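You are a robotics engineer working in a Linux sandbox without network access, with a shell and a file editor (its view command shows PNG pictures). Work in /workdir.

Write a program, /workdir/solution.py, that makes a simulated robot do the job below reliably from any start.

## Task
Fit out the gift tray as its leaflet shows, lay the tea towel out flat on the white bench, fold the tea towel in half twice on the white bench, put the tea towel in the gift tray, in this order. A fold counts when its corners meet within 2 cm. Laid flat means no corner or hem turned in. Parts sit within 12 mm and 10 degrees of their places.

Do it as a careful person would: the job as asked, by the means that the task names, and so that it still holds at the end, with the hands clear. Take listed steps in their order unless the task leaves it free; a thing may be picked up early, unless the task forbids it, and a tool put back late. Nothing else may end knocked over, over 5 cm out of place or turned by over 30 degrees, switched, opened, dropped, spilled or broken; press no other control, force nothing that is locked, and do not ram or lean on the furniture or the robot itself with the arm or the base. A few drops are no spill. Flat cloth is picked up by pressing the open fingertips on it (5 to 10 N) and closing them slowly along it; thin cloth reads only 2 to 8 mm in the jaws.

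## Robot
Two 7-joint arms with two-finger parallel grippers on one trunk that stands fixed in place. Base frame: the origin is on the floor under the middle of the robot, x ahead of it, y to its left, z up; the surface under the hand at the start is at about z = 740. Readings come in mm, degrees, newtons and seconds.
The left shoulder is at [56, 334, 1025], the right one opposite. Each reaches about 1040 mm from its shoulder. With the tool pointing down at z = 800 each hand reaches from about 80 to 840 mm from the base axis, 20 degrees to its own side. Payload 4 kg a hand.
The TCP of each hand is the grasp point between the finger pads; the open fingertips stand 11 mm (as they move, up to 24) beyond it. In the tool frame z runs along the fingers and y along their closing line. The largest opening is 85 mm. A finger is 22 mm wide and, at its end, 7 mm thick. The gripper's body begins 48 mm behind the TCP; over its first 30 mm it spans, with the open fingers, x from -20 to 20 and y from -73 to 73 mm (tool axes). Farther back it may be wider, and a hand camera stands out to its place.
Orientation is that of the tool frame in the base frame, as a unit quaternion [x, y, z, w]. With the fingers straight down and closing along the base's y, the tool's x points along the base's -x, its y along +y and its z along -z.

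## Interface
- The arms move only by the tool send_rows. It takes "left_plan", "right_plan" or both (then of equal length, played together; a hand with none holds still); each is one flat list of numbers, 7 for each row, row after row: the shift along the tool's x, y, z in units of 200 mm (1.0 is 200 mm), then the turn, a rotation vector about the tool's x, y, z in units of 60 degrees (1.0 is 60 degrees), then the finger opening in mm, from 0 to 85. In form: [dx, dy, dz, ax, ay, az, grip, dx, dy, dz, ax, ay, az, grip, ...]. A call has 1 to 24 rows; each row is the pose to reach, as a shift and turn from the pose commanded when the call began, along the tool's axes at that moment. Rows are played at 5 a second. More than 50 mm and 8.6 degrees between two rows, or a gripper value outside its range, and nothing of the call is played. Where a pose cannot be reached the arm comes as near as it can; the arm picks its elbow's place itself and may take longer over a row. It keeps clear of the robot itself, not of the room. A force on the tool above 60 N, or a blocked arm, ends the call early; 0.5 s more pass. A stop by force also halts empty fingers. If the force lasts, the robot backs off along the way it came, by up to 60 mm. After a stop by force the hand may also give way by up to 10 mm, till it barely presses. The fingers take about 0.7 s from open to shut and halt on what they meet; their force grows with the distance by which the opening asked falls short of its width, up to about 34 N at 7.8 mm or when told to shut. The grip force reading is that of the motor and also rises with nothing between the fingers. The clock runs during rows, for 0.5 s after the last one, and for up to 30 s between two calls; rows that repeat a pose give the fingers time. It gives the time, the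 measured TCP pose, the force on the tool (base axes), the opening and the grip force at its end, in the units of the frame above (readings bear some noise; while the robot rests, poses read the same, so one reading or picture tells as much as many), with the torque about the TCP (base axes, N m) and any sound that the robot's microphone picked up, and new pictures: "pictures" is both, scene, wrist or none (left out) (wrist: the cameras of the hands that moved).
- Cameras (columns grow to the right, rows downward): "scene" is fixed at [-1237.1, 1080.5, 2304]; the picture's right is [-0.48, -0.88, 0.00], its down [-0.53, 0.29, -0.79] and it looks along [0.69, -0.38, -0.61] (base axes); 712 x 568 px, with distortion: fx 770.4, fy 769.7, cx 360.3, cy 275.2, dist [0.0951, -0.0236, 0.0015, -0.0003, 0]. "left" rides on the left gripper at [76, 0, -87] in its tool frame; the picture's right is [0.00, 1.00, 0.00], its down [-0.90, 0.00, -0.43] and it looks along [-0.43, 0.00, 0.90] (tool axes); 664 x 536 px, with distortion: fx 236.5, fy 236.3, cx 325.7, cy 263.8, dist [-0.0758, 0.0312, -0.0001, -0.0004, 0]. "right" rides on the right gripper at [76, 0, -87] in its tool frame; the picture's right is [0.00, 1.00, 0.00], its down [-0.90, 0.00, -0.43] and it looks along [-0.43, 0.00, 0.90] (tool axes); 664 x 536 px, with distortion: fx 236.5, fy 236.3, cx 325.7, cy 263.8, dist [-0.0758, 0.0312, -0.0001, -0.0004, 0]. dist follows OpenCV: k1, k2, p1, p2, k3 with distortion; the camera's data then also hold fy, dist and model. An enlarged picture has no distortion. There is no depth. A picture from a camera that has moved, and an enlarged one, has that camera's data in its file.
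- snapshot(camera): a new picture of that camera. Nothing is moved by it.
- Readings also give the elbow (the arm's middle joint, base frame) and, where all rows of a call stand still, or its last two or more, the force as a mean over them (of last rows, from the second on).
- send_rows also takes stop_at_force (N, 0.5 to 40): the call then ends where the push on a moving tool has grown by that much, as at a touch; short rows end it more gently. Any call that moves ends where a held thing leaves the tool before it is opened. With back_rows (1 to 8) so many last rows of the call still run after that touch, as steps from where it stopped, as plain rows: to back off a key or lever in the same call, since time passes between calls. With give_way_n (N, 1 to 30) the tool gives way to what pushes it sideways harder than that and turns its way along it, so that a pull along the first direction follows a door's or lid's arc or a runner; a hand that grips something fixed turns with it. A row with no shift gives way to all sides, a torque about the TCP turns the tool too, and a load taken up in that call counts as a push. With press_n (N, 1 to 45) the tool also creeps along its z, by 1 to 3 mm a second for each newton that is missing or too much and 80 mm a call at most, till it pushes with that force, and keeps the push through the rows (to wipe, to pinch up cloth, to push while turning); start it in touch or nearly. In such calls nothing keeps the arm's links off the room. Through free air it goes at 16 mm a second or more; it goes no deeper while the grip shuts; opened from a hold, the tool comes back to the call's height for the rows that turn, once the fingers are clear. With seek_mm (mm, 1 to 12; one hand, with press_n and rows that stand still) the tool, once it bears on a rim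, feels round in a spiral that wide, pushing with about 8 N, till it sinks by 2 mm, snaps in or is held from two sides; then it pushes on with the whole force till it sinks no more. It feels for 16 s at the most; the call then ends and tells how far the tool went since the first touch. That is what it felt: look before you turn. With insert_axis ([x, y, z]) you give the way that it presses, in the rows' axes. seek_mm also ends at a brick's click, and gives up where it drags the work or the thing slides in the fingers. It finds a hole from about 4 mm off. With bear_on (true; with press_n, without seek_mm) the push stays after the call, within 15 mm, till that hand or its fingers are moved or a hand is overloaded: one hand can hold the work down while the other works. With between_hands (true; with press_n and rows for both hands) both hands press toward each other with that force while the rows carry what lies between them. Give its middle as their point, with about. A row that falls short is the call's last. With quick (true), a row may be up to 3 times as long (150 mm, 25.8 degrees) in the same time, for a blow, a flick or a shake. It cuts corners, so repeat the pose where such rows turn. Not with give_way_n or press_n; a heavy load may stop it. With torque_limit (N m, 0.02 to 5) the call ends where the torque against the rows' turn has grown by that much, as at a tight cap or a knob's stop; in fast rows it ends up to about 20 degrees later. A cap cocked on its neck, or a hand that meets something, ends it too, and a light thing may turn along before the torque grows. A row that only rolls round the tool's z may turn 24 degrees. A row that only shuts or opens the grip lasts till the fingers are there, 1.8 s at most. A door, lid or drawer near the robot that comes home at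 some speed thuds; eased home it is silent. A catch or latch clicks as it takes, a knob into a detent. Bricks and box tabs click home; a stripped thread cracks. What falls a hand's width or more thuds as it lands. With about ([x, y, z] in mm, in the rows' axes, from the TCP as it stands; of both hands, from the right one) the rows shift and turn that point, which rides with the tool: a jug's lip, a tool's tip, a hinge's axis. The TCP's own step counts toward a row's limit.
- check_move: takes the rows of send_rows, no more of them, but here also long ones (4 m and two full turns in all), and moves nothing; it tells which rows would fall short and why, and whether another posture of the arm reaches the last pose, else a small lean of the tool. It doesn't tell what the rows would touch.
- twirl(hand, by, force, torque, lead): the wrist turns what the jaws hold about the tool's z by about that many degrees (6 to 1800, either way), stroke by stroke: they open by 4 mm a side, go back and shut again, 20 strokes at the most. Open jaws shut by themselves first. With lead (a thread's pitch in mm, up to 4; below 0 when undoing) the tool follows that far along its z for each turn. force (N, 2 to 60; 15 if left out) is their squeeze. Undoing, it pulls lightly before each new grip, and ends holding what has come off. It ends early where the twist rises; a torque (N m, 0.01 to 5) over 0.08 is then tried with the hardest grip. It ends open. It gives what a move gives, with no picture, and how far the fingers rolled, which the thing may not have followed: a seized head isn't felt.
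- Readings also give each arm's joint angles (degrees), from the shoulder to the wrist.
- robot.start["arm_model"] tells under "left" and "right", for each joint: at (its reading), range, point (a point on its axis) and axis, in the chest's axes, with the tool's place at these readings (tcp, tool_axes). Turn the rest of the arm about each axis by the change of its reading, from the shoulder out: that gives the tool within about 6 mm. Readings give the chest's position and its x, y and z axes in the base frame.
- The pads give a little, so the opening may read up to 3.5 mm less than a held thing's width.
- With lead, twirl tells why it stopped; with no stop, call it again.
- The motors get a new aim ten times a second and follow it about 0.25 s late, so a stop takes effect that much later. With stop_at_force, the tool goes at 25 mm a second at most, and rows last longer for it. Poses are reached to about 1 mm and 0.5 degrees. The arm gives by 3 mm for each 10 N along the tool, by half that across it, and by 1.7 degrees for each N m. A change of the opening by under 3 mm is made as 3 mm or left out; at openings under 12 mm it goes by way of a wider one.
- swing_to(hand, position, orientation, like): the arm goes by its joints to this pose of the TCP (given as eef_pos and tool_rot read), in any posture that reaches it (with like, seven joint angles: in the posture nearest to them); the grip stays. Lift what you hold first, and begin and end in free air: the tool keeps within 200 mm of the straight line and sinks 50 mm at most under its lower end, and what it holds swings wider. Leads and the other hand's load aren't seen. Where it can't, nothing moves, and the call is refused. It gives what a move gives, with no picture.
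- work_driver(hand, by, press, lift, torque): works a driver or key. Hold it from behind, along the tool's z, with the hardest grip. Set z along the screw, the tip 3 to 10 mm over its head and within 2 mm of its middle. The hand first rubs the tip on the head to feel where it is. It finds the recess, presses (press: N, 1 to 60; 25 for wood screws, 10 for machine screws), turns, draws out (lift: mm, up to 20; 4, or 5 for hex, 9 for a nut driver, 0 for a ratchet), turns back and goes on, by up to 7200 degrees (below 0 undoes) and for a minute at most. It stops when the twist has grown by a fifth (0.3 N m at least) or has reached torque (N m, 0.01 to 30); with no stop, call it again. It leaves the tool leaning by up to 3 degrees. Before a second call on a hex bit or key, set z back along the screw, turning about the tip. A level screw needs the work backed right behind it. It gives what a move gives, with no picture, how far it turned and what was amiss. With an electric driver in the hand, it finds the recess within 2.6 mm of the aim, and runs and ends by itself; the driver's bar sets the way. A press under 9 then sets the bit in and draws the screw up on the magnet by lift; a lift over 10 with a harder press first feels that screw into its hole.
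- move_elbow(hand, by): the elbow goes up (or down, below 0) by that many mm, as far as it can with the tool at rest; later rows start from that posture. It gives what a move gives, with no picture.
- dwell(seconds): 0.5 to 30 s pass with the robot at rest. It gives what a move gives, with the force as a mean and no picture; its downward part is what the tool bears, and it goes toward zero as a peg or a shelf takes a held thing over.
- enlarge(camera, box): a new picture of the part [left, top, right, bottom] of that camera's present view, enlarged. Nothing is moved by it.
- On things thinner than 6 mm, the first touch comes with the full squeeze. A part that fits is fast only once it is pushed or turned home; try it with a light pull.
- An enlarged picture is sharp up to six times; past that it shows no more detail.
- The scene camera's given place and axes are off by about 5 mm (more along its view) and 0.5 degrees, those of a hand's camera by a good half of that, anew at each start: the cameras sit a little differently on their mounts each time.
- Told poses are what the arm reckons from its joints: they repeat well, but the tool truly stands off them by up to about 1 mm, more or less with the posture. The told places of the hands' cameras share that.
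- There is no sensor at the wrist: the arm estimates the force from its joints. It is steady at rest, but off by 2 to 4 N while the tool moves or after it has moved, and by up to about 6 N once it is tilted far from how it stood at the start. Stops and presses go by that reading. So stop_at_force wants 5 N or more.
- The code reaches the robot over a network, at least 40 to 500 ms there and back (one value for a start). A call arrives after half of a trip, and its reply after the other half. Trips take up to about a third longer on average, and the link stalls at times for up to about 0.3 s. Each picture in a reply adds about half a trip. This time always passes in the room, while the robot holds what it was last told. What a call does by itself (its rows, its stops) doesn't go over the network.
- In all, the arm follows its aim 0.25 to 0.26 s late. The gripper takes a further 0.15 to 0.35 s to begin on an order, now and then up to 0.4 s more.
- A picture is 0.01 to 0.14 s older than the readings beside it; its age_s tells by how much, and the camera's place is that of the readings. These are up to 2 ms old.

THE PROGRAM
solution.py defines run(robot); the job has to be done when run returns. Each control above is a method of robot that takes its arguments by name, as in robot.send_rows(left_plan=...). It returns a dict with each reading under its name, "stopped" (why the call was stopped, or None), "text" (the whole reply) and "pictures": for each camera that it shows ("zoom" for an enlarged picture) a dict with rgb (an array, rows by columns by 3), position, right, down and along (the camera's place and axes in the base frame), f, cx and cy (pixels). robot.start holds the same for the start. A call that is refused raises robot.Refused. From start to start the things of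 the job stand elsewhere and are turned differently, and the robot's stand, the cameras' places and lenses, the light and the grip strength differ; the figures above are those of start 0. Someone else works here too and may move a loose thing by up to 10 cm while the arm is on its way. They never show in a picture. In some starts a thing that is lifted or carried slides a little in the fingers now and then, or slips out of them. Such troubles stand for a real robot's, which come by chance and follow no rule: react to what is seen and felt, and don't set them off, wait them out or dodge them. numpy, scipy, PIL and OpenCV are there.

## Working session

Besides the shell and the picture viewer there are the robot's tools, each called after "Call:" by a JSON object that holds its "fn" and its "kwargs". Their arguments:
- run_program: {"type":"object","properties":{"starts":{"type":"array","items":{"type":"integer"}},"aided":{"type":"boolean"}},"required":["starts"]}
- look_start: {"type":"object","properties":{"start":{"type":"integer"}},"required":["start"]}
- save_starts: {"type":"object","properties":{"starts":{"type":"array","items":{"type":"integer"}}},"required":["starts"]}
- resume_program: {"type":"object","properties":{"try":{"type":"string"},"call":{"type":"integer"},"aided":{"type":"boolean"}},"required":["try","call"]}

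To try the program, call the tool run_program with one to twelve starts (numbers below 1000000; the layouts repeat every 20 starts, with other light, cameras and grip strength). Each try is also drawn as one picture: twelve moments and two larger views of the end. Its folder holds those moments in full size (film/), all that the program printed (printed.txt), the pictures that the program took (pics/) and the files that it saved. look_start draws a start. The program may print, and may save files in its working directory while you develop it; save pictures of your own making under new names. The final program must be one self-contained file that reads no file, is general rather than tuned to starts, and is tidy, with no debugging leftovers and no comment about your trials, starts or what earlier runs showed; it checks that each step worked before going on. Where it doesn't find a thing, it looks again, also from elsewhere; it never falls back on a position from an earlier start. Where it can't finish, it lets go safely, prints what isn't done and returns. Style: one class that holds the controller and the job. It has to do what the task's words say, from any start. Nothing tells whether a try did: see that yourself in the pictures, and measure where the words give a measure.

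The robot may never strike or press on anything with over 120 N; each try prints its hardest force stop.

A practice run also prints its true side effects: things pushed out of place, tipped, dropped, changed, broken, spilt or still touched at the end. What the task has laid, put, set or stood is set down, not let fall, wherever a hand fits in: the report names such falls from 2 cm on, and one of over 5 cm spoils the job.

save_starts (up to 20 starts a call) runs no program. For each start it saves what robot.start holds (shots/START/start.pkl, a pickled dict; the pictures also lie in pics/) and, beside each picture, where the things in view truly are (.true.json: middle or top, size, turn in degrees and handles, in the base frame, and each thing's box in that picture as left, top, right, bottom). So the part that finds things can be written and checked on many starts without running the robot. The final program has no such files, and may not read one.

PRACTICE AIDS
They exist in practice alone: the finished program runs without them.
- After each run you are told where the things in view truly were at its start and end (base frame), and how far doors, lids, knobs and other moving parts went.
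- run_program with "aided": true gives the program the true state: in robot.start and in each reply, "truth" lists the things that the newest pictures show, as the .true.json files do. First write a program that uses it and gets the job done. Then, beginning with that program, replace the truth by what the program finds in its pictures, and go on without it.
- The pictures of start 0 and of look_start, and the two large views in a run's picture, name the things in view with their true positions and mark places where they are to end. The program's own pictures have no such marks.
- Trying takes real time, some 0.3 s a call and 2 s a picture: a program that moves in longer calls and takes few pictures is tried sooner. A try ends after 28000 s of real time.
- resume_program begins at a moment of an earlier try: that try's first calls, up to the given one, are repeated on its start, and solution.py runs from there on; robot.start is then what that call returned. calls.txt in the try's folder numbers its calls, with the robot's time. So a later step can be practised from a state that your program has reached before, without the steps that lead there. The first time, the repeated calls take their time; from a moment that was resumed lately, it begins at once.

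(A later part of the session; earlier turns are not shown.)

```bash
cd /workdir/dev; wc p/*.py; cat p/3towel.py
```

```text
  424  2815 20418 p/0head.py
  108   635  5604 p/1move.py
  196  1183 10313 p/2tray.py
  335  2480 19542 p/3towel.py
 1063  7113 55877 total

    # The towel's room on the bench

    def spot(self, x, y, height=0.0):
        """A place given from the bench's near edge and from the tray's side."""
        return vec(self.edge + x, self.side + y, BENCH + height)

    def over(self, hand):
        return self.tip(hand) - self.spot(0, 0)

    def depth(self, y):
        """How far it is from the near edge to the leaflet's foot."""
        return np.polyval(self.foot, np.clip(y, 20, 370))

    def measure_bench(self):
        """Finds the tray's side, the bench's near edge and the parts board."""
        self.view_tray()
        self.side = max(self.in_tray(x, TRAY / 2 + 3, 0)[1] for x in (-TRAY / 2, TRAY / 2))
        pic = self.view((self.tray[0], self.side + 300), 1200)
        places = raster((self.tray[0] - 150, self.side + 220), (170, 200), 1)
        lightness = np.median(np.nan_to_num(tints(pic, places, BENCH)[..., 2], nan=-2), axis=1)
        self.edge = places[np.argmax(lightness > np.percentile(lightness, 70) - 0.25), 0, 0]
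        places = raster(self.spot(200, 450)[:2], (170, 200), 2)
        tint = tints(pic, places, BENCH + 6, 1)
        board = ndimage.binary_opening((tint[..., 2] < -0.55) & (tint[..., 0] < 0) & (tint[..., 1] > 0.02), iterations=3)
        self.board = places[board][:, 1].min(initial=self.side + 650) - self.side
        self.foot = vec(0, 365)

    def measure_leaflet(self, pic, cloth):
        """Finds the line where the leaflet meets the bench, beside what the towel hides of it."""
        places = raster(self.spot(330, 190)[:2], (130, 200), 2)
        groove = ndimage.gaussian_filter1d(tints(pic, places, BENCH)[..., 2], 1.0, axis=0, order=2)
        hidden = cKDTree(cloth).query(places, distance_upper_bound=10)[0] < 10
        slants, lines = straight_edge(np.where(hidden, 0.1, np.nan_to_num(groove).clip(0, 0.012) / 0.012))
        best = np.argmax(lines.max(1))
        row = np.argmax(lines[best] > 0.7 * lines.max())
        if lines.max() > 0.35:
            self.foot = vec(slants[best], 200 + 2 * row - 190 * slants[best])

    def look(self, hand='left', leaflet=False):
        """Looks down on the bench for the towel: the places that it covers and its stripes."""
        if hand == 'left':
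            self.park('right')
        for x, y, z in ((235, 225, 1180), (200, 150, 1200)):
            pic = self.view(self.spot(x, y - 70 * (hand == 'right'))[:2], z - 40 * (hand == 'right'), 180, BROAD, hand)
            places = raster(self.spot(210, 300)[:2], (210, 297), 1.5)
            for again in (True, False)[not leaflet:]:
                cloth, stripes = towel_in(pic, places, places[..., 0] < self.edge + self.depth(places[..., 1] - self.side) + 4)
                if again and len(cloth):
                    self.measure_leaflet(pic, cloth)
            if len(cloth):
                return cloth, stripes
        raise Stuck("the tea towel isn't on the bench")

    def clear(self, at, axes, opening):
        """Whether the hand has its fingertips over the bench and keeps off the tray, the leaflet and the parts board."""
        x, y, z = (at + hull(opening) @ axes.T - self.spot(0, 0)).T
        tray = (y < 0) & (np.abs(x + self.edge - self.tray[0]) < TRAY / 2 + 12)
        tops = np.max([50 * tray, 2 * (x - self.depth(y)), 10 * (y > self.board - 2), 28 * (y > self.board + 25)], axis=0)
        return x[:4].min() > -6 and not np.any((tops > 0) & (z < tops))

    # Handling cloth

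    def holding(self, hand):
        return self.grip[hand] == 0 and self.width(hand) > 0.8

    def hold(self, ways, roll=0.0, **options):
        """Takes the cloth through each hand's (x, y, height, yaw[, roll]) waypoints."""
        arrived = self.move({hand: [reaching(hand, self.spot(*point[:3]), *point[3:]) for point in way]
                             for hand, way in ways.items()}, **options)
        if not arrived or not all(map(self.holding, ways)):
            raise Stuck("the tea towel was lost on the way")

    def touching(self, hand, place, yaws, opening=46):
        """Pose with both open fingertips just over place, leaning as little as arm and room allow; None if there is none."""
        for yaw in yaws:
            for lean in sorted(range(-34, 35, 2), key=abs):
                at, axes = pose(vec(place, BENCH + 2 + 11 * abs(heading(lean)[1])), yaw, lean)
                if strain(hand, at, axes, 704) < 2 and abs(twist(hand, at, axes)) < 135 and self.clear(at, axes, opening):
                    return at, axes, opening

    def at_corner(self, hand, corner, inset=36, opening=46):
        """Pose for pinching up a corner with the fingers closing along one of its hems, or None."""
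        point, *hems = corner
        for closing, ridge in (hems, hems[::-1]):
            yaw = wrapped(ridge, 180 + bearing(point - SHOULDER[hand][:2]), 180)
            touch = self.touching(hand, point + inset * heading(closing) + STRIPE * heading(ridge), (yaw, yaw + 180), opening)
            if touch:
                return touch

    def pinch(self, poses):
        """Pinches up the cloth under each hand's pose; tells whether all hands hold it."""
        if not all(poses.values()):
            raise Stuck("the tea towel lies out of reach")
        if self.move({hand: [(at + 75 * UP, axes, opening), (at - 6 * axes[:, 2], axes)] for hand, (at, axes, opening) in poses.items()}):
            self.play({hand: [self.shifted(hand, 0, poses[hand][2] * share) for share in (1, 1, 1, 1, 0.75, 0.5, 0.25, 0, 0)]
                       for hand in poses}, press_n=7)
        self.yaw.update({hand: bearing(self.axes[hand][:, 1]) - 90 for hand in poses})
        return all(map(self.holding, poses))

    def pinch_corners(self, corners):
        for inset, opening in ((36, 46), (44, 58)):
            if self.pinch({hand: self.at_corner(hand, corner, inset, opening) for hand, corner in corners.items()}):
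                return
            corners = {hand: corner for hand, corner in corners.items() if not self.holding(hand)}
            self.release(*corners)
        raise Stuck("a corner of the tea towel wasn't pinched up")

    def pinch_any(self, cloth, corners):
        """Pinches up with the left hand the first of the corners that it can get at, or else any part of the towel."""
        inner = cloth[np.argsort(np.linalg.norm(cloth - self.spot(165, MIDDLE)[:2], axis=1))[::300]]
        corners = corners + [(point - (STRIPE, 30), 90, 0) for point in inner]
        self.pinch_corners({'left': next((corner for corner in corners if self.at_corner('left', corner)), corners[0])})

    def release(self, *hands, opening=36):
        self.move({hand: [self.shifted(hand, 0, opening)] * 2 + [self.shifted(hand, 15 * UP), self.shifted(hand, 90 * UP)]
                   for hand in hands})

    def put_down(self):
        """Sets down on the bench whatever the hands still hold, and takes them away."""
        self.move({hand: [self.shifted(hand, UP * max(0, 120 - self.over(hand)[2]), self.grip[hand] and 36)] for hand in HANDS})
        hands = [hand for hand in HANDS if self.holding(hand)]
        if 'right' not in hands:
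            self.park('right')
        if hands == ['right']:
            self.park('left')
        if hands:
            ys = {'left': 330, 'right': 100} if len(hands) > 1 else {'left': 260, 'right': 180}
            if len(hands) > 1:
                ys['left'] = min(330, 100 + np.linalg.norm(self.tip('left') - self.tip('right')))
            self.move({hand: [reaching(hand, self.spot(170, ys[hand], height), 180) for height in (380, 30)] for hand in hands})
            self.release(*hands)

    def wipe(self, strokes):
        """Draws the cloth along under shut fingertips, for each hand (from, to)."""
        ways = {}
        for hand, (start, end) in strokes.items():
            at, axes = reaching(hand, vec(start, BENCH + 10), 180)
            ways[hand] = [(at + 55 * UP, axes, 0), (at, axes)]
        if self.move(ways):
            count = 2 + int(max(np.linalg.norm(end - start) for start, end in strokes.values()) / 12)
            self.play({hand: [self.shifted(hand, vec(share * (end - start), 0)) for share in vec(0, 0, 0, np.linspace(0, 1, count))]
                       for hand, (start, end) in strokes.items()}, press_n=6)
        self.move({hand: [self.shifted(hand, 80 * UP)] for hand in strokes})

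    def stretch(self, most):
        """Draws the hands apart till the cloth between them is taut; tells how far apart they may be."""
        middle, line = (self.tip('left') + self.tip('right')) / 2, unit(self.tip('left') - self.tip('right'))
        pulls, span = [], self.apart()
        while True:
            pulls.append((vec(self.reply['right_wrist_force']) - self.reply['left_wrist_force']) @ line / 2)
            if pulls[-1] - min(pulls) > 2.7 or span > most or not all(map(self.holding, HANDS)):
                self.pulls = np.array(pulls)
                return span - 7
            span += 8
            self.move({hand: [self.shifted(hand, middle + SIDE[hand] * span / 2 * line - self.tip(hand))] for hand in HANDS}, rest=1)

    def apart(self):
        return np.linalg.norm(self.tip('left') - self.tip('right'))

    def lift_pair(self, x, y, height, turn, span):
        """Lifts the cloth in both hands and brings the line between them to that middle, turn and length."""
        ways = {}
        line = bearing(self.tip('left') - self.tip('right')) - 90
        for hand in HANDS:
            ways[hand] = [(*self.over(hand)[:2], 70, self.yaw[hand])]
            self.yaw[hand] += turn - line
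            ways[hand].append((*((x, y) + SIDE[hand] * span / 2 * heading(turn + 90)), height, self.yaw[hand]))
        self.hold(ways, rest=2)

    def draw_pair(self, way, y, turn, span):
        """Takes the middle of the line between the hands through (x, height) waypoints."""
        self.hold({hand: [(*((x, y) + SIDE[hand] * span / 2 * heading(turn + 90)), height, self.yaw[hand]) for x, height in way]
                   for hand in HANDS}, step=28)

    # Laying the towel out

    def trail(self):
        """Lets the towel hang free from the left hand and draws it out along the bench."""
        (x, y, _), yaw, out = self.over('left'), self.yaw['left'], max(175, 420 - self.edge)
        self.hold({'left': [(x, y, 100, yaw), (out, 150, 380, yaw), (out, 10, 565, yaw)]}, rest=2)
        self.hold({'left': [(out, 40, 520, yaw), (out, 190, 425, yaw), (165, 550, 55, yaw), (165, 590, 35, yaw)]}, step=35)

    def lay_by_diagonal(self, cloth, stripes):
        """Works from a heap to the towel doubled along a diagonal, with the left hand still on one end of it."""
        corners = tips(cloth, stripes)
        for count in range(4):
            self.pinch_any(cloth, corners)
            self.trail()
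            cloth, stripes = self.look('right', leaflet=True)
            corners = [outermost(cloth, stripes, 270)] + tips(cloth, stripes)
            if np.linalg.norm(corners[0][0] - self.tip('left')[:2]) > 430 - 15 * count and self.at_corner('right', corners[0]):
                break
            self.park('right')
            self.release('left')
        else:
            raise Stuck("no corner of the tea towel was found")
        self.pinch_corners({'right': corners[0]})
        self.lift_pair(20, 265, 290, 8, self.apart() - 5)
        span, far = self.stretch(500), min(310, self.depth(25) - 25) - 33
        self.draw_pair([(20, 235), (70, 200), (far - 20, 45), (far, 28)], 30 + span / 2, 8, span)
        self.release('right')

    def take_top_hem(self):
        """If the uppermost long hem leads to the left hand, takes its other end with the right; else lets go."""
        cloth, stripes = self.look('right')
        if stripes and extent(stripes[0]) > 220:
            left, right = ends(stripes[0])
            corner = hem_corners(cloth, stripes[0])[0]['right']
            aside = (self.tip('left')[:2] - right) @ heading(bearing(left - right) + 90)
            if abs(aside) < 50 and left[1] > self.side + 380 and self.at_corner('right', corner):
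                self.pinch_corners({'right': corner})
                return True
        self.release('left')
        return False

    def lay_by_hem(self, way):
        """Lets the towel hang from its held hem and lays it down, away from the robot (way 1) or toward it (-1)."""
        room = min(self.depth(0), self.depth(TOWEL[1]))
        middle = min(room - 6, 322) - TOWEL[0] / 2
        end = middle + way * (TOWEL[0] / 2 - STRIPE)
        start = min(end - way * 320, room - 3)
        self.lift_pair(max(start, 90), MIDDLE, 345, 0, min(self.apart() - 5, 345))
        span = self.stretch(400)
        self.draw_pair([(start, 330), (start + way * 22, 297), (start + way * 70, 263), (end - way * 22, 42), (end, 14)], MIDDLE, 0, span)
        poses = {hand: self.touching(hand, self.tip(hand)[:2], [self.yaw[hand]], 40) for hand in HANDS}
        if self.variant and all(poses.values()) and self.move({hand: [(at - 4 * axes[:, 2], axes)] for hand, (at, axes, _) in poses.items()}):
            self.play({hand: [self.shifted(hand, vec(0, SIDE[hand] * opening / 7, 0), opening) for opening in (0, 0, 0, 20, 40, 40)]
                       for hand in HANDS}, press_n=4)
        self.release(*HANDS, opening=40)

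    def spread(self):
        """Lays the towel out flat; gives the ends of its stripes."""
        best = np.inf
        for count in range(12):
            cloth, stripes = self.look(leaflet=not count)
            hems = sorted((stripe for stripe in stripes[:2] if extent(stripe) > 280), key=lambda stripe: flaw(cloth, stripe))
            if len(hems) == 2 and flaw(cloth, hems[1]) < 10 and self.lies_square(hems):
                return hems
            try:
                for hem in hems:
                    corners, beyond = hem_corners(cloth, hem)
                    if flaw(cloth, hem) < max(25, best - 15) and all(self.at_corner(hand, corners[hand]) for hand in HANDS):
                        best = flaw(cloth, hem)
                        self.pinch_corners(corners)
                        self.lay_by_hem(-1 if beyond else 1)
                        break
                else:
                    best = np.inf
                    self.lay_by_diagonal(cloth, stripes)
                    if self.take_top_hem():
                        self.lay_by_hem(-1)
            except Stuck as trouble:
                self.note(trouble)
                self.put_down()
        raise Stuck("the tea towel isn't laid flat")

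    def lies_square(self, hems):
        """Whether the two stripes lie as they do on a flat towel, along the bench."""
        (a, b), (c, d) = map(ends, hems)
        widths = np.linalg.norm([a - c, b - d], axis=1)
        skew = np.linalg.norm(a - d) - np.linalg.norm(b - c)
        return widths.min() > TOWEL[0] - 2 * STRIPE - 11 and abs(skew) < 16 and abs(bearing(a - b) - 90) < 10

    # Folding the towel and putting it away

    def folded(self, size):
        """Looks at the folded towel; gives the places that it covers."""
        cloth, _ = self.look()
        excess = oblong(cloth)[1] - size
        if excess.max() > 13 or excess.min() < -20:
            raise Stuck("the tea towel's corners don't meet")
        return cloth

    def fold_once(self, hems):
        """Lifts the flat towel by the middles of its long hems and lays it down doubled."""
        points = np.array([ends(hem) for hem in sorted(hems, key=lambda hem: -hem[:, 0].mean())])
        middles, turn = points.mean(1), bearing((points[:, 0] - points[:, 1]).sum(0)) - 90
        x, y = middles[1] - SHOULDER['right'][:2]
        beyond = y - np.sqrt(695 ** 2 - x ** 2)
        if beyond > 0:
            starts = {hand: middle - SIDE[hand] * 20 * heading(turn) - (0, 90) for hand, middle in zip(HANDS, middles)}
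            self.wipe({hand: (start, start - (0, beyond + 5)) for hand, start in starts.items()})
            hems = sorted(self.look()[1][:2], key=lambda hem: -hem[:, 0].mean())
            if len(hems) < 2 or min(map(extent, hems)) < 260:
                raise Stuck("the tea towel was rumpled")
            lefts = [ends(hem)[0] for hem in hems]
            ways = [unit(near(hem, left, 230).mean(0) - near(hem, left, 20).mean(0)) for hem, left in zip(hems, lefts)]
            middles, turn = np.array(lefts) + np.array(ways) * (TOWEL[1] - 2) / 2, bearing(sum(ways)) + 90
        if not self.pinch({hand: self.touching(hand, middle, [180 + turn]) for hand, middle in zip(HANDS, middles)}):
            raise Stuck("the tea towel's hems weren't pinched up")
        middle, size = middles.mean(0), [np.linalg.norm(middles[0] - middles[1]) + 2 * STRIPE]
        x, y = middle - self.spot(0, 0)[:2]
        way = [(y, 60), (275, 245), (235, 200), (85, 60), (60, 12)]
        self.hold({hand: [(x - 12 + SIDE[hand] * (size[0] / 2 - 18), y, z, 180) for y, z in way] for hand in HANDS}, step=25)
        self.move({hand: [self.shifted(hand, 0, 18), self.shifted(hand, vec(0, -10, 15)), self.shifted(hand, vec(0, -12, 110))]
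                   for hand in HANDS})
        return self.folded((TOWEL[0], TOWEL[1] / 2))

    def fold_again(self, cloth):
        """Lifts the doubled towel by its middle line and lays it down with the new fold toward the tray."""
        middle, _, turn, _ = oblong(cloth)
        if not self.pinch({hand: self.touching(hand, middle + SIDE[hand] * 82.5 * heading(turn + 90), [270 + turn]) for hand in HANDS}):
            raise Stuck("the doubled tea towel wasn't pinched up")
        start, tray = vec(middle - self.spot(0, 0)[:2], turn), self.tray[0] - self.edge
        way = [(*(start + share * ((tray, 100, -90) - start)), 190, 0) for share in np.linspace(0, 1, 7)]
        way += [(tray, y, -90, z, 45) for y, z in ((380, 160), (380, 160), (260, 115), (180, 55), (130, 12))]
        self.hold({hand: [(*(vec(x, y) + SIDE[hand] * 84 * heading(turn + 90)), z, 270 + turn, roll) for x, y, turn, z, roll in way]
                   for hand in HANDS}, step=25, rest=1)
        self.back_out(20, 8, 30)
        return self.folded((TOWEL[1] / 2, TOWEL[0] / 2))

    def back_out(self, opening, rise, back):
        self.move({hand: [self.shifted(hand, rise * UP, opening), self.shifted(hand, rise * UP - back * self.axes[hand][:, 2]),
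                          self.shifted(hand, 60 * UP - 60 * self.axes[hand][:, 2])] for hand in HANDS})

    def stow(self, cloth):
        """Scoops the folded towel up by its last fold and lays it in the tray's wide bay."""
        middle, size, turn, _ = oblong(cloth)
        folds = {hand: middle + SIDE[hand] * 82 * heading(turn) - size[1] / 2 * heading(turn + 90) for hand in HANDS}

        def scoop(*steps):
            return {hand: [scooping(hand, vec(folds[hand] + (0, y), BENCH + z), opening) for y, z, opening in steps] for hand in HANDS}
        self.move(scoop((-12, 110, 46), (-12, 50, 46)), rest=1)
        self.move(scoop((-12, 1, 46)), step=15, rest=1)
        self.move(scoop((35, 0.5, 46)), step=10, rest=1)
        self.play(scoop(*[(35, 1, opening) for opening in (36, 26, 16, 0, 0)]))
        ways = {}
        for hand in HANDS:
            x, y = folds[hand] - self.spot(0, 0)[:2]
            ways[hand] = [(x, y + 60, 70, 180, 35), (x, y + 60, 205, 180, 10)]
            for y, z, roll in ((175, 205, 10), (90, 170, 10), (-10, 110, 15), (-60, 65, 20), (-98, 22, 20)):
                ways[hand].append((*(self.in_tray(SIDE[hand] * 83, y, BENCH + z) - self.spot(0, 0)), 180 + self.skew, roll))
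        self.hold(ways, step=25, rest=1)
        self.back_out(18, 4, 25)
```

```bash
cd /workdir/dev; cat p/0head.py
```

```text
"""Fits out the gift tray, then spreads the tea towel, folds it twice and lays it in the tray.

Lengths are in mm and angles in degrees, in the robot's base frame.
"""
import cv2
import numpy as np
from scipy import ndimage
from scipy.optimize import least_squares
from scipy.spatial import cKDTree
from scipy.spatial.transform import Rotation

UP = np.array([0.0, 0.0, 1.0])
HANDS = ('left', 'right')
SIDE = {'left': 1, 'right': -1}
SHOULDER = {'left': np.array([60.0, 330.0, 1025.0]), 'right': np.array([60.0, -330.0, 1025.0])}
UPPER_ARM, FOREARM, HAND = 421.0, 314.0, 310.0
TIP = 23.5
CAMERA = np.array([76.0, 0.0, -87.0])
VIEW, WIDE, CLOSE, BROAD = (160, 0, 500, 290), (180, 0, 664, 290), (190, 20, 470, 290), (120, 0, 532, 290)

BENCH = 740.0
TRAY, TRAY_FLOOR, RIM, SLOT = 264.0, 744.0, 770.0, 70.0
DIVIDER, PART_HEIGHT, BOX_WIDTH, PART_TOP = 263.0, 42.0, 50.0, 787.0
# The leaflet's boxes in its order: length, place along the narrow bay, and where the bay has room to lower it.
BOXES = {'pink': (110.0, 76.0, (55.0, 102.5)), 'blue': (75.0, -17.5, (-40.0, 102.5)), 'yellow': (65.0, -92.0, (-90.0, 104.0))}
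BOX_ROW = 104.5
TOWEL, STRIPE, MIDDLE = (313.0, 433.0), 18.0, 229.0
# Warmth and greenness against the white bench.
HUE = {'pink': (0.03, -0.11), 'blue': (-0.22, -0.02), 'yellow': (0.24, 0.075)}


class Stuck(Exception):
    """A step can't be finished."""


def vec(*parts):
    return np.hstack(parts).astype(float)


def unit(v):
    return np.asarray(v, float) / max(np.linalg.norm(v), 1e-9)


def heading(degrees):
    return vec(np.cos(np.radians(degrees)), np.sin(np.radians(degrees)))


def bearing(v):
    return np.degrees(np.arctan2(v[1], v[0]))


def wrapped(angle, middle=0.0, period=360.0):
    return middle + (angle - middle + period / 2) % period - period / 2


def turned(vector):
    return Rotation.from_rotvec(vector, degrees=True).as_matrix()


def downward(yaw, lean=0.0, roll=0.0):
    """Tool axes for fingers pointing down; lean tips them about their closing line, roll along it."""
    return Rotation.from_euler('ZYX', [yaw, 180 - lean, roll], degrees=True).as_matrix()


def pose(tip, yaw, lean=0.0, roll=0.0):
    """Tool pose that puts the shut fingertips at tip."""
    axes = downward(yaw, lean, roll)
    return vec(tip) - TIP * axes[:, 2], axes


def camera_pose(place, z, yaw):
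    return vec(place, z) - downward(yaw) @ CAMERA, downward(yaw)


PARKED = {'left': pose((350, 680, 1050), 180), 'right': pose((420, -340, 1000), 180)}


def posture(hand, at, axes):
    """Where wrist and elbow are, from the shoulder, with the elbow as high as it goes."""
    wrist = at - HAND * axes[:, 2] - SHOULDER[hand]
    line, span = unit(wrist), np.clip(np.linalg.norm(wrist), 200, 730)
    foot = (UPPER_ARM ** 2 - FOREARM ** 2 + span ** 2) / (2 * span)
    return wrist, foot * line + np.sqrt(UPPER_ARM ** 2 - foot ** 2) * unit(UP - line[2] * line)


def strain(hand, at, axes, reach=685):
    """How far a pose lies outside of what the arm reaches at ease with its elbow up; 0 inside."""
    wrist, elbow = posture(hand, at, axes)
    span, bend = np.linalg.norm(wrist), np.degrees(np.arccos(np.clip(unit(wrist - elbow) @ axes[:, 2], -1, 1)))
    return abs(span - np.clip(span, 285, reach)) + max(0, 70 - elbow[:2] @ unit(wrist[:2])) / 3 + 2 * max(0, bend - 104)


def twist(hand, at, axes):
    """How far the wrist is turned from the middle of its range."""
    return wrapped(bearing(axes[:, 0]) - bearing(at - SHOULDER[hand]))


def turn_between(hand, start, goal):
    """The turn about the vertical, the way round that the wrist can go, and the tilt left over in the tool's axes."""
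    yaw = np.subtract(*[bearing(at - SHOULDER[hand]) + twist(hand, at, axes) for at, axes, _ in (goal, start)])
    yaw = wrapped(yaw) if abs(wrapped(yaw)) < 45 else yaw
    return yaw, Rotation.from_matrix(start[1].T @ turned(-yaw * UP) @ goal[1]).as_rotvec(degrees=True)


def reaching(hand, tip, yaw, roll=0.0, pivot=None):
    """Like pose, but tilted about the tip or a pivot, to or from the shoulder, by as little as the arm needs."""
    at, axes = pose(tip, yaw, 0, roll)
    pivot = vec(tip if pivot is None else pivot)
    hinge = vec(heading(bearing(at - SHOULDER[hand]) - 90), 0)
    tried = []
    for tilt in sorted(range(-50, 71), key=abs):
        tilted = pivot + turned(tilt * hinge) @ (at - pivot), turned(tilt * hinge) @ axes
        tried.append((strain(hand, *tilted), tilted))
        if not tried[-1][0]:
            break
    return min(tried, key=lambda entry: entry[0])[1]


def hull(opening):
    """The hand's outermost points in the tool's frame: fingertips, knuckles, body and camera."""
    rings = ((0, 11, opening / 2 + 7, 21), (0, 14, opening / 2 + 24, -22), (0, 20, opening / 2 + 38, -48), (76, 22, 26, -72))
    return np.array([(middle + i * x, j * y, z) for middle, x, y, z in rings for i in (-1, 1) for j in (-1, 1)])


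def scooping(hand, edge, opening):
    """Pose, rolled far over, that puts the outer edge of the lower fingertip at edge."""
    axes = downward(180, 0, 50)
    beyond = np.interp(opening, (0, 20, 40, 60), (TIP, 22.8, 21, 17.7))
    return edge - beyond * axes[:, 2] + np.sign(axes[2, 1]) * (opening / 2 + 7) * axes[:, 1], axes, opening


def lift(points, z):
    points = np.asarray(points, float)
    return np.concatenate([points, np.full(points.shape[:-1] + (1,), float(z))], -1)


def raster(centre, half, step):
    """Places on a grid round centre, x along the rows and y along the columns."""
    lines = [c + np.arange(-h, h + 1e-6, step) for c, h in zip(centre, np.broadcast_to(half, 2))]
    return np.stack(np.meshgrid(*lines, indexing='ij'), -1)


def project(pic, points):
    rays = points - pic['position']
    depth = np.maximum(rays @ pic['along'], 1e-3)
    x, y = rays @ pic['right'] / depth, rays @ pic['down'] / depth
    if 'dist' in pic:
        k1, k2, p1, p2, k3 = pic['dist']
        r2 = np.minimum(x * x + y * y, 4.0)
        scale = 1 + k1 * r2 + k2 * r2 ** 2 + k3 * r2 ** 3
        x, y = x * scale + 2 * p1 * x * y + p2 * (r2 + 2 * x * x), y * scale + p1 * (r2 + 2 * y * y) + 2 * p2 * x * y
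    return np.stack([pic['f'] * x + pic['cx'], pic.get('fy', pic['f']) * y + pic['cy']], -1)


def sample(pic, places, z):
    """The picture's colours at a 2-D array of places; nan where they are out of view or behind the fingers."""
    uv = project(pic, lift(places, z)).astype(np.float32)
    rgb = cv2.remap(pic['rgb'].astype(np.float32), uv[..., 0], uv[..., 1], cv2.INTER_LINEAR)
    rows, columns = pic['rgb'].shape[:2]
    fingers = VIEW[3] if 'dist' in pic else rows - 1
    rgb[(uv < 0).any(-1) | (uv[..., 0] > columns - 1) | (uv[..., 1] > fingers)] = np.nan
    return rgb


def tints(pic, places, z, blur=0):
    """Warmth, greenness and lightness, as log ratios to the bench."""
    rgb = sample(pic, places, z)
    logs, clipped = np.log(rgb + 4) - pic['white'], rgb > 252
    least = np.where(clipped, logs, -np.inf).max(-1, keepdims=True)
    sound = np.where(clipped, -np.inf, logs).max(-1, keepdims=True)
    logs = np.where(clipped, np.maximum(logs, np.where(np.isfinite(sound), sound, least)), logs)
    tint = np.float32(logs @ np.array([[1, -0.5, 1 / 3], [0, 1, 1 / 3], [-1, -0.5, 1 / 3]]))
    return cv2.GaussianBlur(tint, (0, 0), blur) if blur else tint


def bench_colour(pic):
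    """The logarithms of the commonest bright colour in a wide view."""
    rgb = cv2.GaussianBlur(sample(pic, raster(pic['position'][:2], 450, 4), BENCH), (0, 0), 0.8).reshape(-1, 3)
    rgb = rgb[np.isfinite(rgb[:, 0])]
    level = np.percentile(rgb.mean(1), 70)
    logs = np.log(rgb[(rgb.mean(1) > 0.72 * level) & (rgb.max(1) <= max(250, np.percentile(rgb.max(1), 40)))] + 4)
    hues = logs - logs.mean(1, keepdims=True)
    white = np.median(hues, 0)
    for radius in (0.045, 0.03, 0.018, 0.018):
        away = np.linalg.norm(hues - white, axis=1)
        white = np.median(hues[away <= max(radius, away.min())], 0)
    return white + np.log(level + 4)


def likeness(tint, name, spread):
    hue = vec(HUE[name])
    depth = np.clip(tint[..., :2] @ hue / (hue @ hue), 1, 1.5)
    away = np.linalg.norm(tint[..., :2] - depth[..., None] * hue, axis=-1) / spread
    return np.nan_to_num(np.exp(-away ** 2) * (tint[..., 2] > -0.8))


def beige(tint):
    return np.nan_to_num(np.clip((tint[..., 0] - 0.035) / 0.06, 0, 1) * (tint[..., 1] > -0.03) * (tint[..., 2] > -0.9))


def purple(tint):
    return (tint[..., 1] < -0.16) & (tint[..., 0] < 0.0)


def best_rectangle(score, places, size, angles, rim, gap):
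    """The rectangle with the most score just inside its outline and the least outside: contrast, centre, angle."""
    step = places[1, 0, 0] - places[0, 0, 0]
    around = raster((0, 0), step * np.ceil((np.hypot(*size) / 2 + rim + gap) / step), step)
    best = (-1.0, None, None)
    for angle in angles:
        out = np.maximum(np.abs(around @ heading(angle)) - size[0] / 2, np.abs(around @ heading(angle + 90)) - size[1] / 2)
        inner, outer = (out <= 0) & (out > -rim), (out > gap) & (out <= gap + rim)
        match = cv2.filter2D(np.float32(score), -1, np.float32(inner / inner.sum() - outer / outer.sum()),
                             borderType=cv2.BORDER_CONSTANT)
        index = np.unravel_index(np.argmax(match), match.shape)
        if match[index] > best[0]:
            best = (float(match[index]), places[index], float(angle))
    return best


def outline(pic, centre, angle, size, z, span, pieces, strength):
    """Rows of x, y and side: where the colour's slope is strongest across each piece of a rectangle's sides."""
    found = []
    across = np.arange(-span - 2, span + 2.01, 0.25)
    for side in range(4):
        out, along = heading(angle + 90 * side), heading(angle + 90 * side + 90)
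        middle = centre + out * size[side % 2] / 2
        cuts = np.linspace(-1, 1, pieces + 1) * (size[1 - side % 2] / 2 - span - 2)
        for a, b in zip(cuts, cuts[1:]):
            places = middle + np.linspace(a, b, 40)[:, None, None] * along + across[:, None] * out
            slope = ndimage.gaussian_filter1d(np.median(tints(pic, places, z), 0), 3, axis=0, order=1)[8:-8]
            if np.isfinite(slope).all() and strength(slope).max() > 1:
                found.append((*(middle + (a + b) / 2 * along + across[8 + np.argmax(strength(slope))] * out), side))
    return np.array(found).reshape(-1, 3)


def misfit(points, sides, angle, size):
    """How far points, given from a rectangle's centre, lie outside their sides."""
    sides = sides.astype(int)
    out = np.array([heading(angle + 90 * side) for side in range(4)])[sides]
    return (points * out).sum(1) - np.asarray(size)[sides % 2] / 2


def corrected(pic, fix):
    """The picture with its camera shifted and turned along its own axes."""
    frame = np.column_stack([pic['right'], pic['down'], pic['along']])
    right, down, along = (frame @ turned(fix[3:])).T
    return dict(pic, position=pic['position'] + frame @ fix[:3], right=right, down=down, along=along)


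def fit_rim(pic, centre, angle, whole):
    """Fits the inner edge of the tray's rim, all of it or only round the wide bay: centre, angle, edge points."""
    start = vec(centre, angle)
    for span in (16, 7, 3):
        points = outline(pic, centre, angle, (TRAY, TRAY), RIM, span, 6,
                         lambda slope: -slope[:, 0] * slope[:, 2].clip(0) / 4e-5)
        if not whole:
            points = points[(points[:, :2] - centre) @ heading(angle + 90) < SLOT - 15]

        def errors(x):
            return vec(misfit(points[:, :2] - x[:2], points[:, 2], x[2], (x[3], x[3])), (x[:3] - start) / 50,
                       (x[3] - TRAY) * (0.02 if whole else 2))
        fit = least_squares(errors, vec(centre, angle, TRAY), loss='cauchy')
        centre, angle = fit.x[:2], fit.x[2]
    return centre, angle, points[np.abs(fit.fun[:-4]) < 1.5]


def calibrate(pics, centre, angle):
    """The camera's error on its mount, from views of the tray's rim at several turns of the hand."""
    rays = []
    for pic in pics:
        centre, angle, points = fit_rim(pic, centre, angle, True)
        frame = np.column_stack([pic['right'], pic['down'], pic['along']])
        rays.append(((lift(points[:, :2], RIM) - pic['position']) @ frame, points[:, 2]))

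    def errors(x):
        parts = [x[:3] / 6, x[3:6] / 0.6]
        for pic, (local, sides) in zip(pics, rays):
            true = corrected(pic, x[:6])
            ways = local @ np.array([true['right'], true['down'], true['along']])
            hits = true['position'] + ways * (RIM - true['position'][2]) / ways[:, 2:]
            parts.append(misfit(hits[:, :2] - x[6:8], sides, x[8], (TRAY, TRAY)))
        return np.concatenate(parts)
    fit = least_squares(errors, vec(np.zeros(6), centre, angle), loss='soft_l1')
    return fit.x[:6], fit.x[6:8], fit.x[8], np.sum(np.abs(fit.fun[6:]) < 1)


def spot_box(pic, colour, places, z, allowed=True):
    tint = tints(pic, places, z, 0.6)
    reach = int(8 / (places[1, 0, 0] - places[0, 0, 0])) | 1
    score = ndimage.grey_closing(likeness(tint, colour, 0.085), reach) * allowed
    return best_rectangle(score, places, (BOXES[colour][0], BOX_WIDTH), range(0, 180, 6), 10, 2)


def fit_lid(pic, centre, angle, size, z):
    """Fits a box's top in space: its middle, its axes and the share of its outline that was seen to fit."""
    seen = size
    for span in (7, 3):
        points = outline(pic, centre, angle, seen, z, span, 4, lambda slope: np.linalg.norm(slope * (4, 6, 1), axis=1) / 0.012)
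        fit = least_squares(lambda x: vec(misfit(points[:, :2] - x[:2], points[:, 2], x[2], x[3:]),
                                          (x - vec(centre, angle, seen)) / 30),
                            vec(centre, angle, seen), loss='cauchy')
        centre, angle, seen = fit.x[:2], fit.x[2], fit.x[3:]
    rays = lift(points[:, :2], z) - pic['position']

    def errors(x):
        axes = Rotation.from_euler('ZYX', x[3:], degrees=True).as_matrix()
        hits = pic['position'] + rays * ((x[:3] - pic['position']) @ axes[:, 2] / (rays @ axes[:, 2]))[:, None]
        return vec(misfit(((hits - x[:3]) @ axes)[:, :2], points[:, 2], 0, size), (x[:3] - vec(centre, z)) / 150, x[4:] / 40)
    fit = least_squares(errors, vec(centre, z, angle, 0, 0), loss='cauchy', f_scale=0.4)
    sides = np.bincount(points[np.abs(fit.fun[:-5]) < 0.8, 2].astype(int), minlength=4)
    return fit.x[:3], Rotation.from_euler('ZYX', fit.x[3:], degrees=True).as_matrix(), sides.sum() / 16 * (sides.min() > 1)


def fit_divider(pic, centre, angle):
    """Fits the top edge of the standing divider, seen from above: centre, angle and length."""
    along, across = heading(angle), heading(angle + 90)
    s, t = np.arange(-175, 175, 0.5), np.arange(-25, 25.1, 0.25)
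    card = purple(tints(pic, centre + s[:, None, None] * along + t[:, None] * across, PART_TOP))
    labels, count = ndimage.label(ndimage.binary_closing(card, np.ones((9, 1))))
    if not count:
        return centre, angle, 0.0
    blob = labels == 1 + np.argmax([rows.stop - rows.start for rows, _ in ndimage.find_objects(labels)])
    rows = np.flatnonzero(blob.any(1))
    middles = blob[rows] @ t / blob[rows].sum(1)
    offset, slope = least_squares(lambda x: x[0] + x[1] * s[rows] - middles, (0, 0), loss='cauchy', f_scale=0.5).x
    middle = (s[rows[0]] + s[rows[-1]]) / 2
    return centre + middle * along + (offset + slope * middle) * across, angle + np.degrees(slope), s[rows[-1]] - s[rows[0]]


def straight_edge(slope):
    """Strength of every straight line across the columns, by its slant and its row in the middle column."""
    slants = np.arange(-0.4, 0.401, 0.01)
    rows, columns = np.indices(slope.shape)
    return slants, np.array([ndimage.map_coordinates(slope, (rows + slant * (columns - columns.mean()), columns), order=1).mean(1)
                             for slant in slants])


def towel_in(pic, places, allowed, z=BENCH + 3):
    """The places that the towel covers, and the pieces of its stripes, longest first."""
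    tint = tints(pic, places, z, 0.8)
    cream, green = tint[..., 0] + 0.7 * tint[..., 1], (tint[..., 1] > 0.17) & (tint[..., 0] < 0.25) & (tint[..., 2] > -1.1)
    # Highlights lose their colour, the bench's cast included.
    peak = np.nan_to_num(np.exp(pic['white'].max() + tint[..., 2] + tint[..., 0] / 2))
    least = 0.04 + np.clip((peak - 215) / 35, 0, 1) * (min(0, np.percentile(cream[peak > np.percentile(peak, 94)], 25)) - 0.012)
    cloth = ((cream > least) & (cream < 0.25) & (tint[..., 2] > -0.8) | purple(tint) | green) & allowed
    cloth = ndimage.binary_opening(ndimage.binary_fill_holes(ndimage.binary_closing(cloth, iterations=3)), np.ones((4, 4)))
    labels, count = ndimage.label(cloth)
    printed = np.bincount(labels[purple(tint) | green], minlength=count + 1)[1:]
    if printed.max(initial=0) < 100:
        return np.empty((0, 2)), []
    cloth = labels == 1 + np.argmax(printed)
    stripes = purple(tint) & cloth
    leaves = ndimage.distance_transform_edt(stripes) > 5
    labels, count = ndimage.label(ndimage.binary_dilation(stripes & ~ndimage.binary_dilation(leaves, iterations=6), iterations=3))
    pieces = [places[(labels == k + 1) & stripes] for k in range(count)]
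    return places[cloth], sorted(pieces, key=extent, reverse=True)


def ends(points):
    """The two points that lie farthest apart, the one with the greater y first."""
    hull = cv2.convexHull(np.float32(points))[:, 0]
    pair = np.unravel_index(np.argmax(np.linalg.norm(hull[:, None] - hull, axis=-1)), (len(hull), len(hull)))
    return sorted(hull[list(pair)].astype(float), key=lambda point: -point[1])


def extent(points):
    return np.linalg.norm(np.subtract(*ends(points)))


def near(points, place, radius):
    return points[np.linalg.norm(points - place, axis=1) < radius]


def stripe_corner(cloth, stripe, end, body=None):
    """The corner at a stripe's end, with the bearings from it along the stripe and across the towel."""
    centre = near(stripe, end, 45).mean(0)
    along = bearing(centre - near(stripe, end, 14).mean(0))
    body = near(cloth, centre, 70).mean(0) - centre if body is None else body
    across = along + 90 * np.sign(heading(along + 90) @ body + 1e-6)
    return centre + (end - centre) @ heading(along) * heading(along) - STRIPE * heading(across), along, across


def hem_corners(cloth, stripe):
    """The corners at both ends of a stripe that runs from left to right, and whether the towel lies beyond it."""
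    left, right = ends(stripe)
    out = heading(bearing(left - right) - 90)
    aside = (near(cloth, (left + right) / 2, 150) - left) @ out
    beyond = np.sum(aside > 30) > np.sum(aside < -30)
    return {hand: stripe_corner(cloth, stripe, end, out if beyond else -out) for hand, end in zip(HANDS, (left, right))}, beyond


def outermost(cloth, stripes, way):
    """The corner that sticks out farthest at that bearing, with the bearings of its hems."""
    point = cloth[np.argmax(cloth @ heading(way))]
    for stripe in stripes:
        for end in ends(stripe):
            if extent(stripe) > 30 and np.linalg.norm(end - point) < 32:
                corner = stripe_corner(cloth, stripe, end)
                if np.linalg.norm(corner[0] - point) < 16:
                    return corner
    inward = bearing(near(cloth, point, 55).mean(0) - point)
    return point, inward - 45, inward + 45


def tips(cloth, stripes):
    """The corners of the towel's outline, the sharpest first."""
    return sorted((outermost(cloth, stripes, way) for way in range(0, 360, 20)), key=lambda corner: len(near(cloth, corner[0], 60)))


def flaw(cloth, stripe):
    """By how much a long hem falls short, in its length or at a corner, of lying out straight."""
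    gaps = [np.linalg.norm(cloth - point, axis=1).min() for point, _, _ in hem_corners(cloth, stripe)[0].values()]
    return max(TOWEL[1] - extent(stripe) - 4, *gaps)


def oblong(cloth):
    """The least rectangle round the cloth: middle, size along x and y, turn, and the widest gap at its corners."""
    turn = wrapped(cv2.minAreaRect(np.float32(cloth))[2], 0, 90)
    axes = np.array([heading(turn), heading(turn + 90)])
    local = cloth @ axes.T
    low, high = np.percentile(local, (0.3, 99.7), axis=0)
    gap = max(np.linalg.norm(local - (x, y), axis=1).min() for x in (low[0], high[0]) for y in (low[1], high[1]))
    return (low + high) / 2 @ axes, high - low, turn, gap
```

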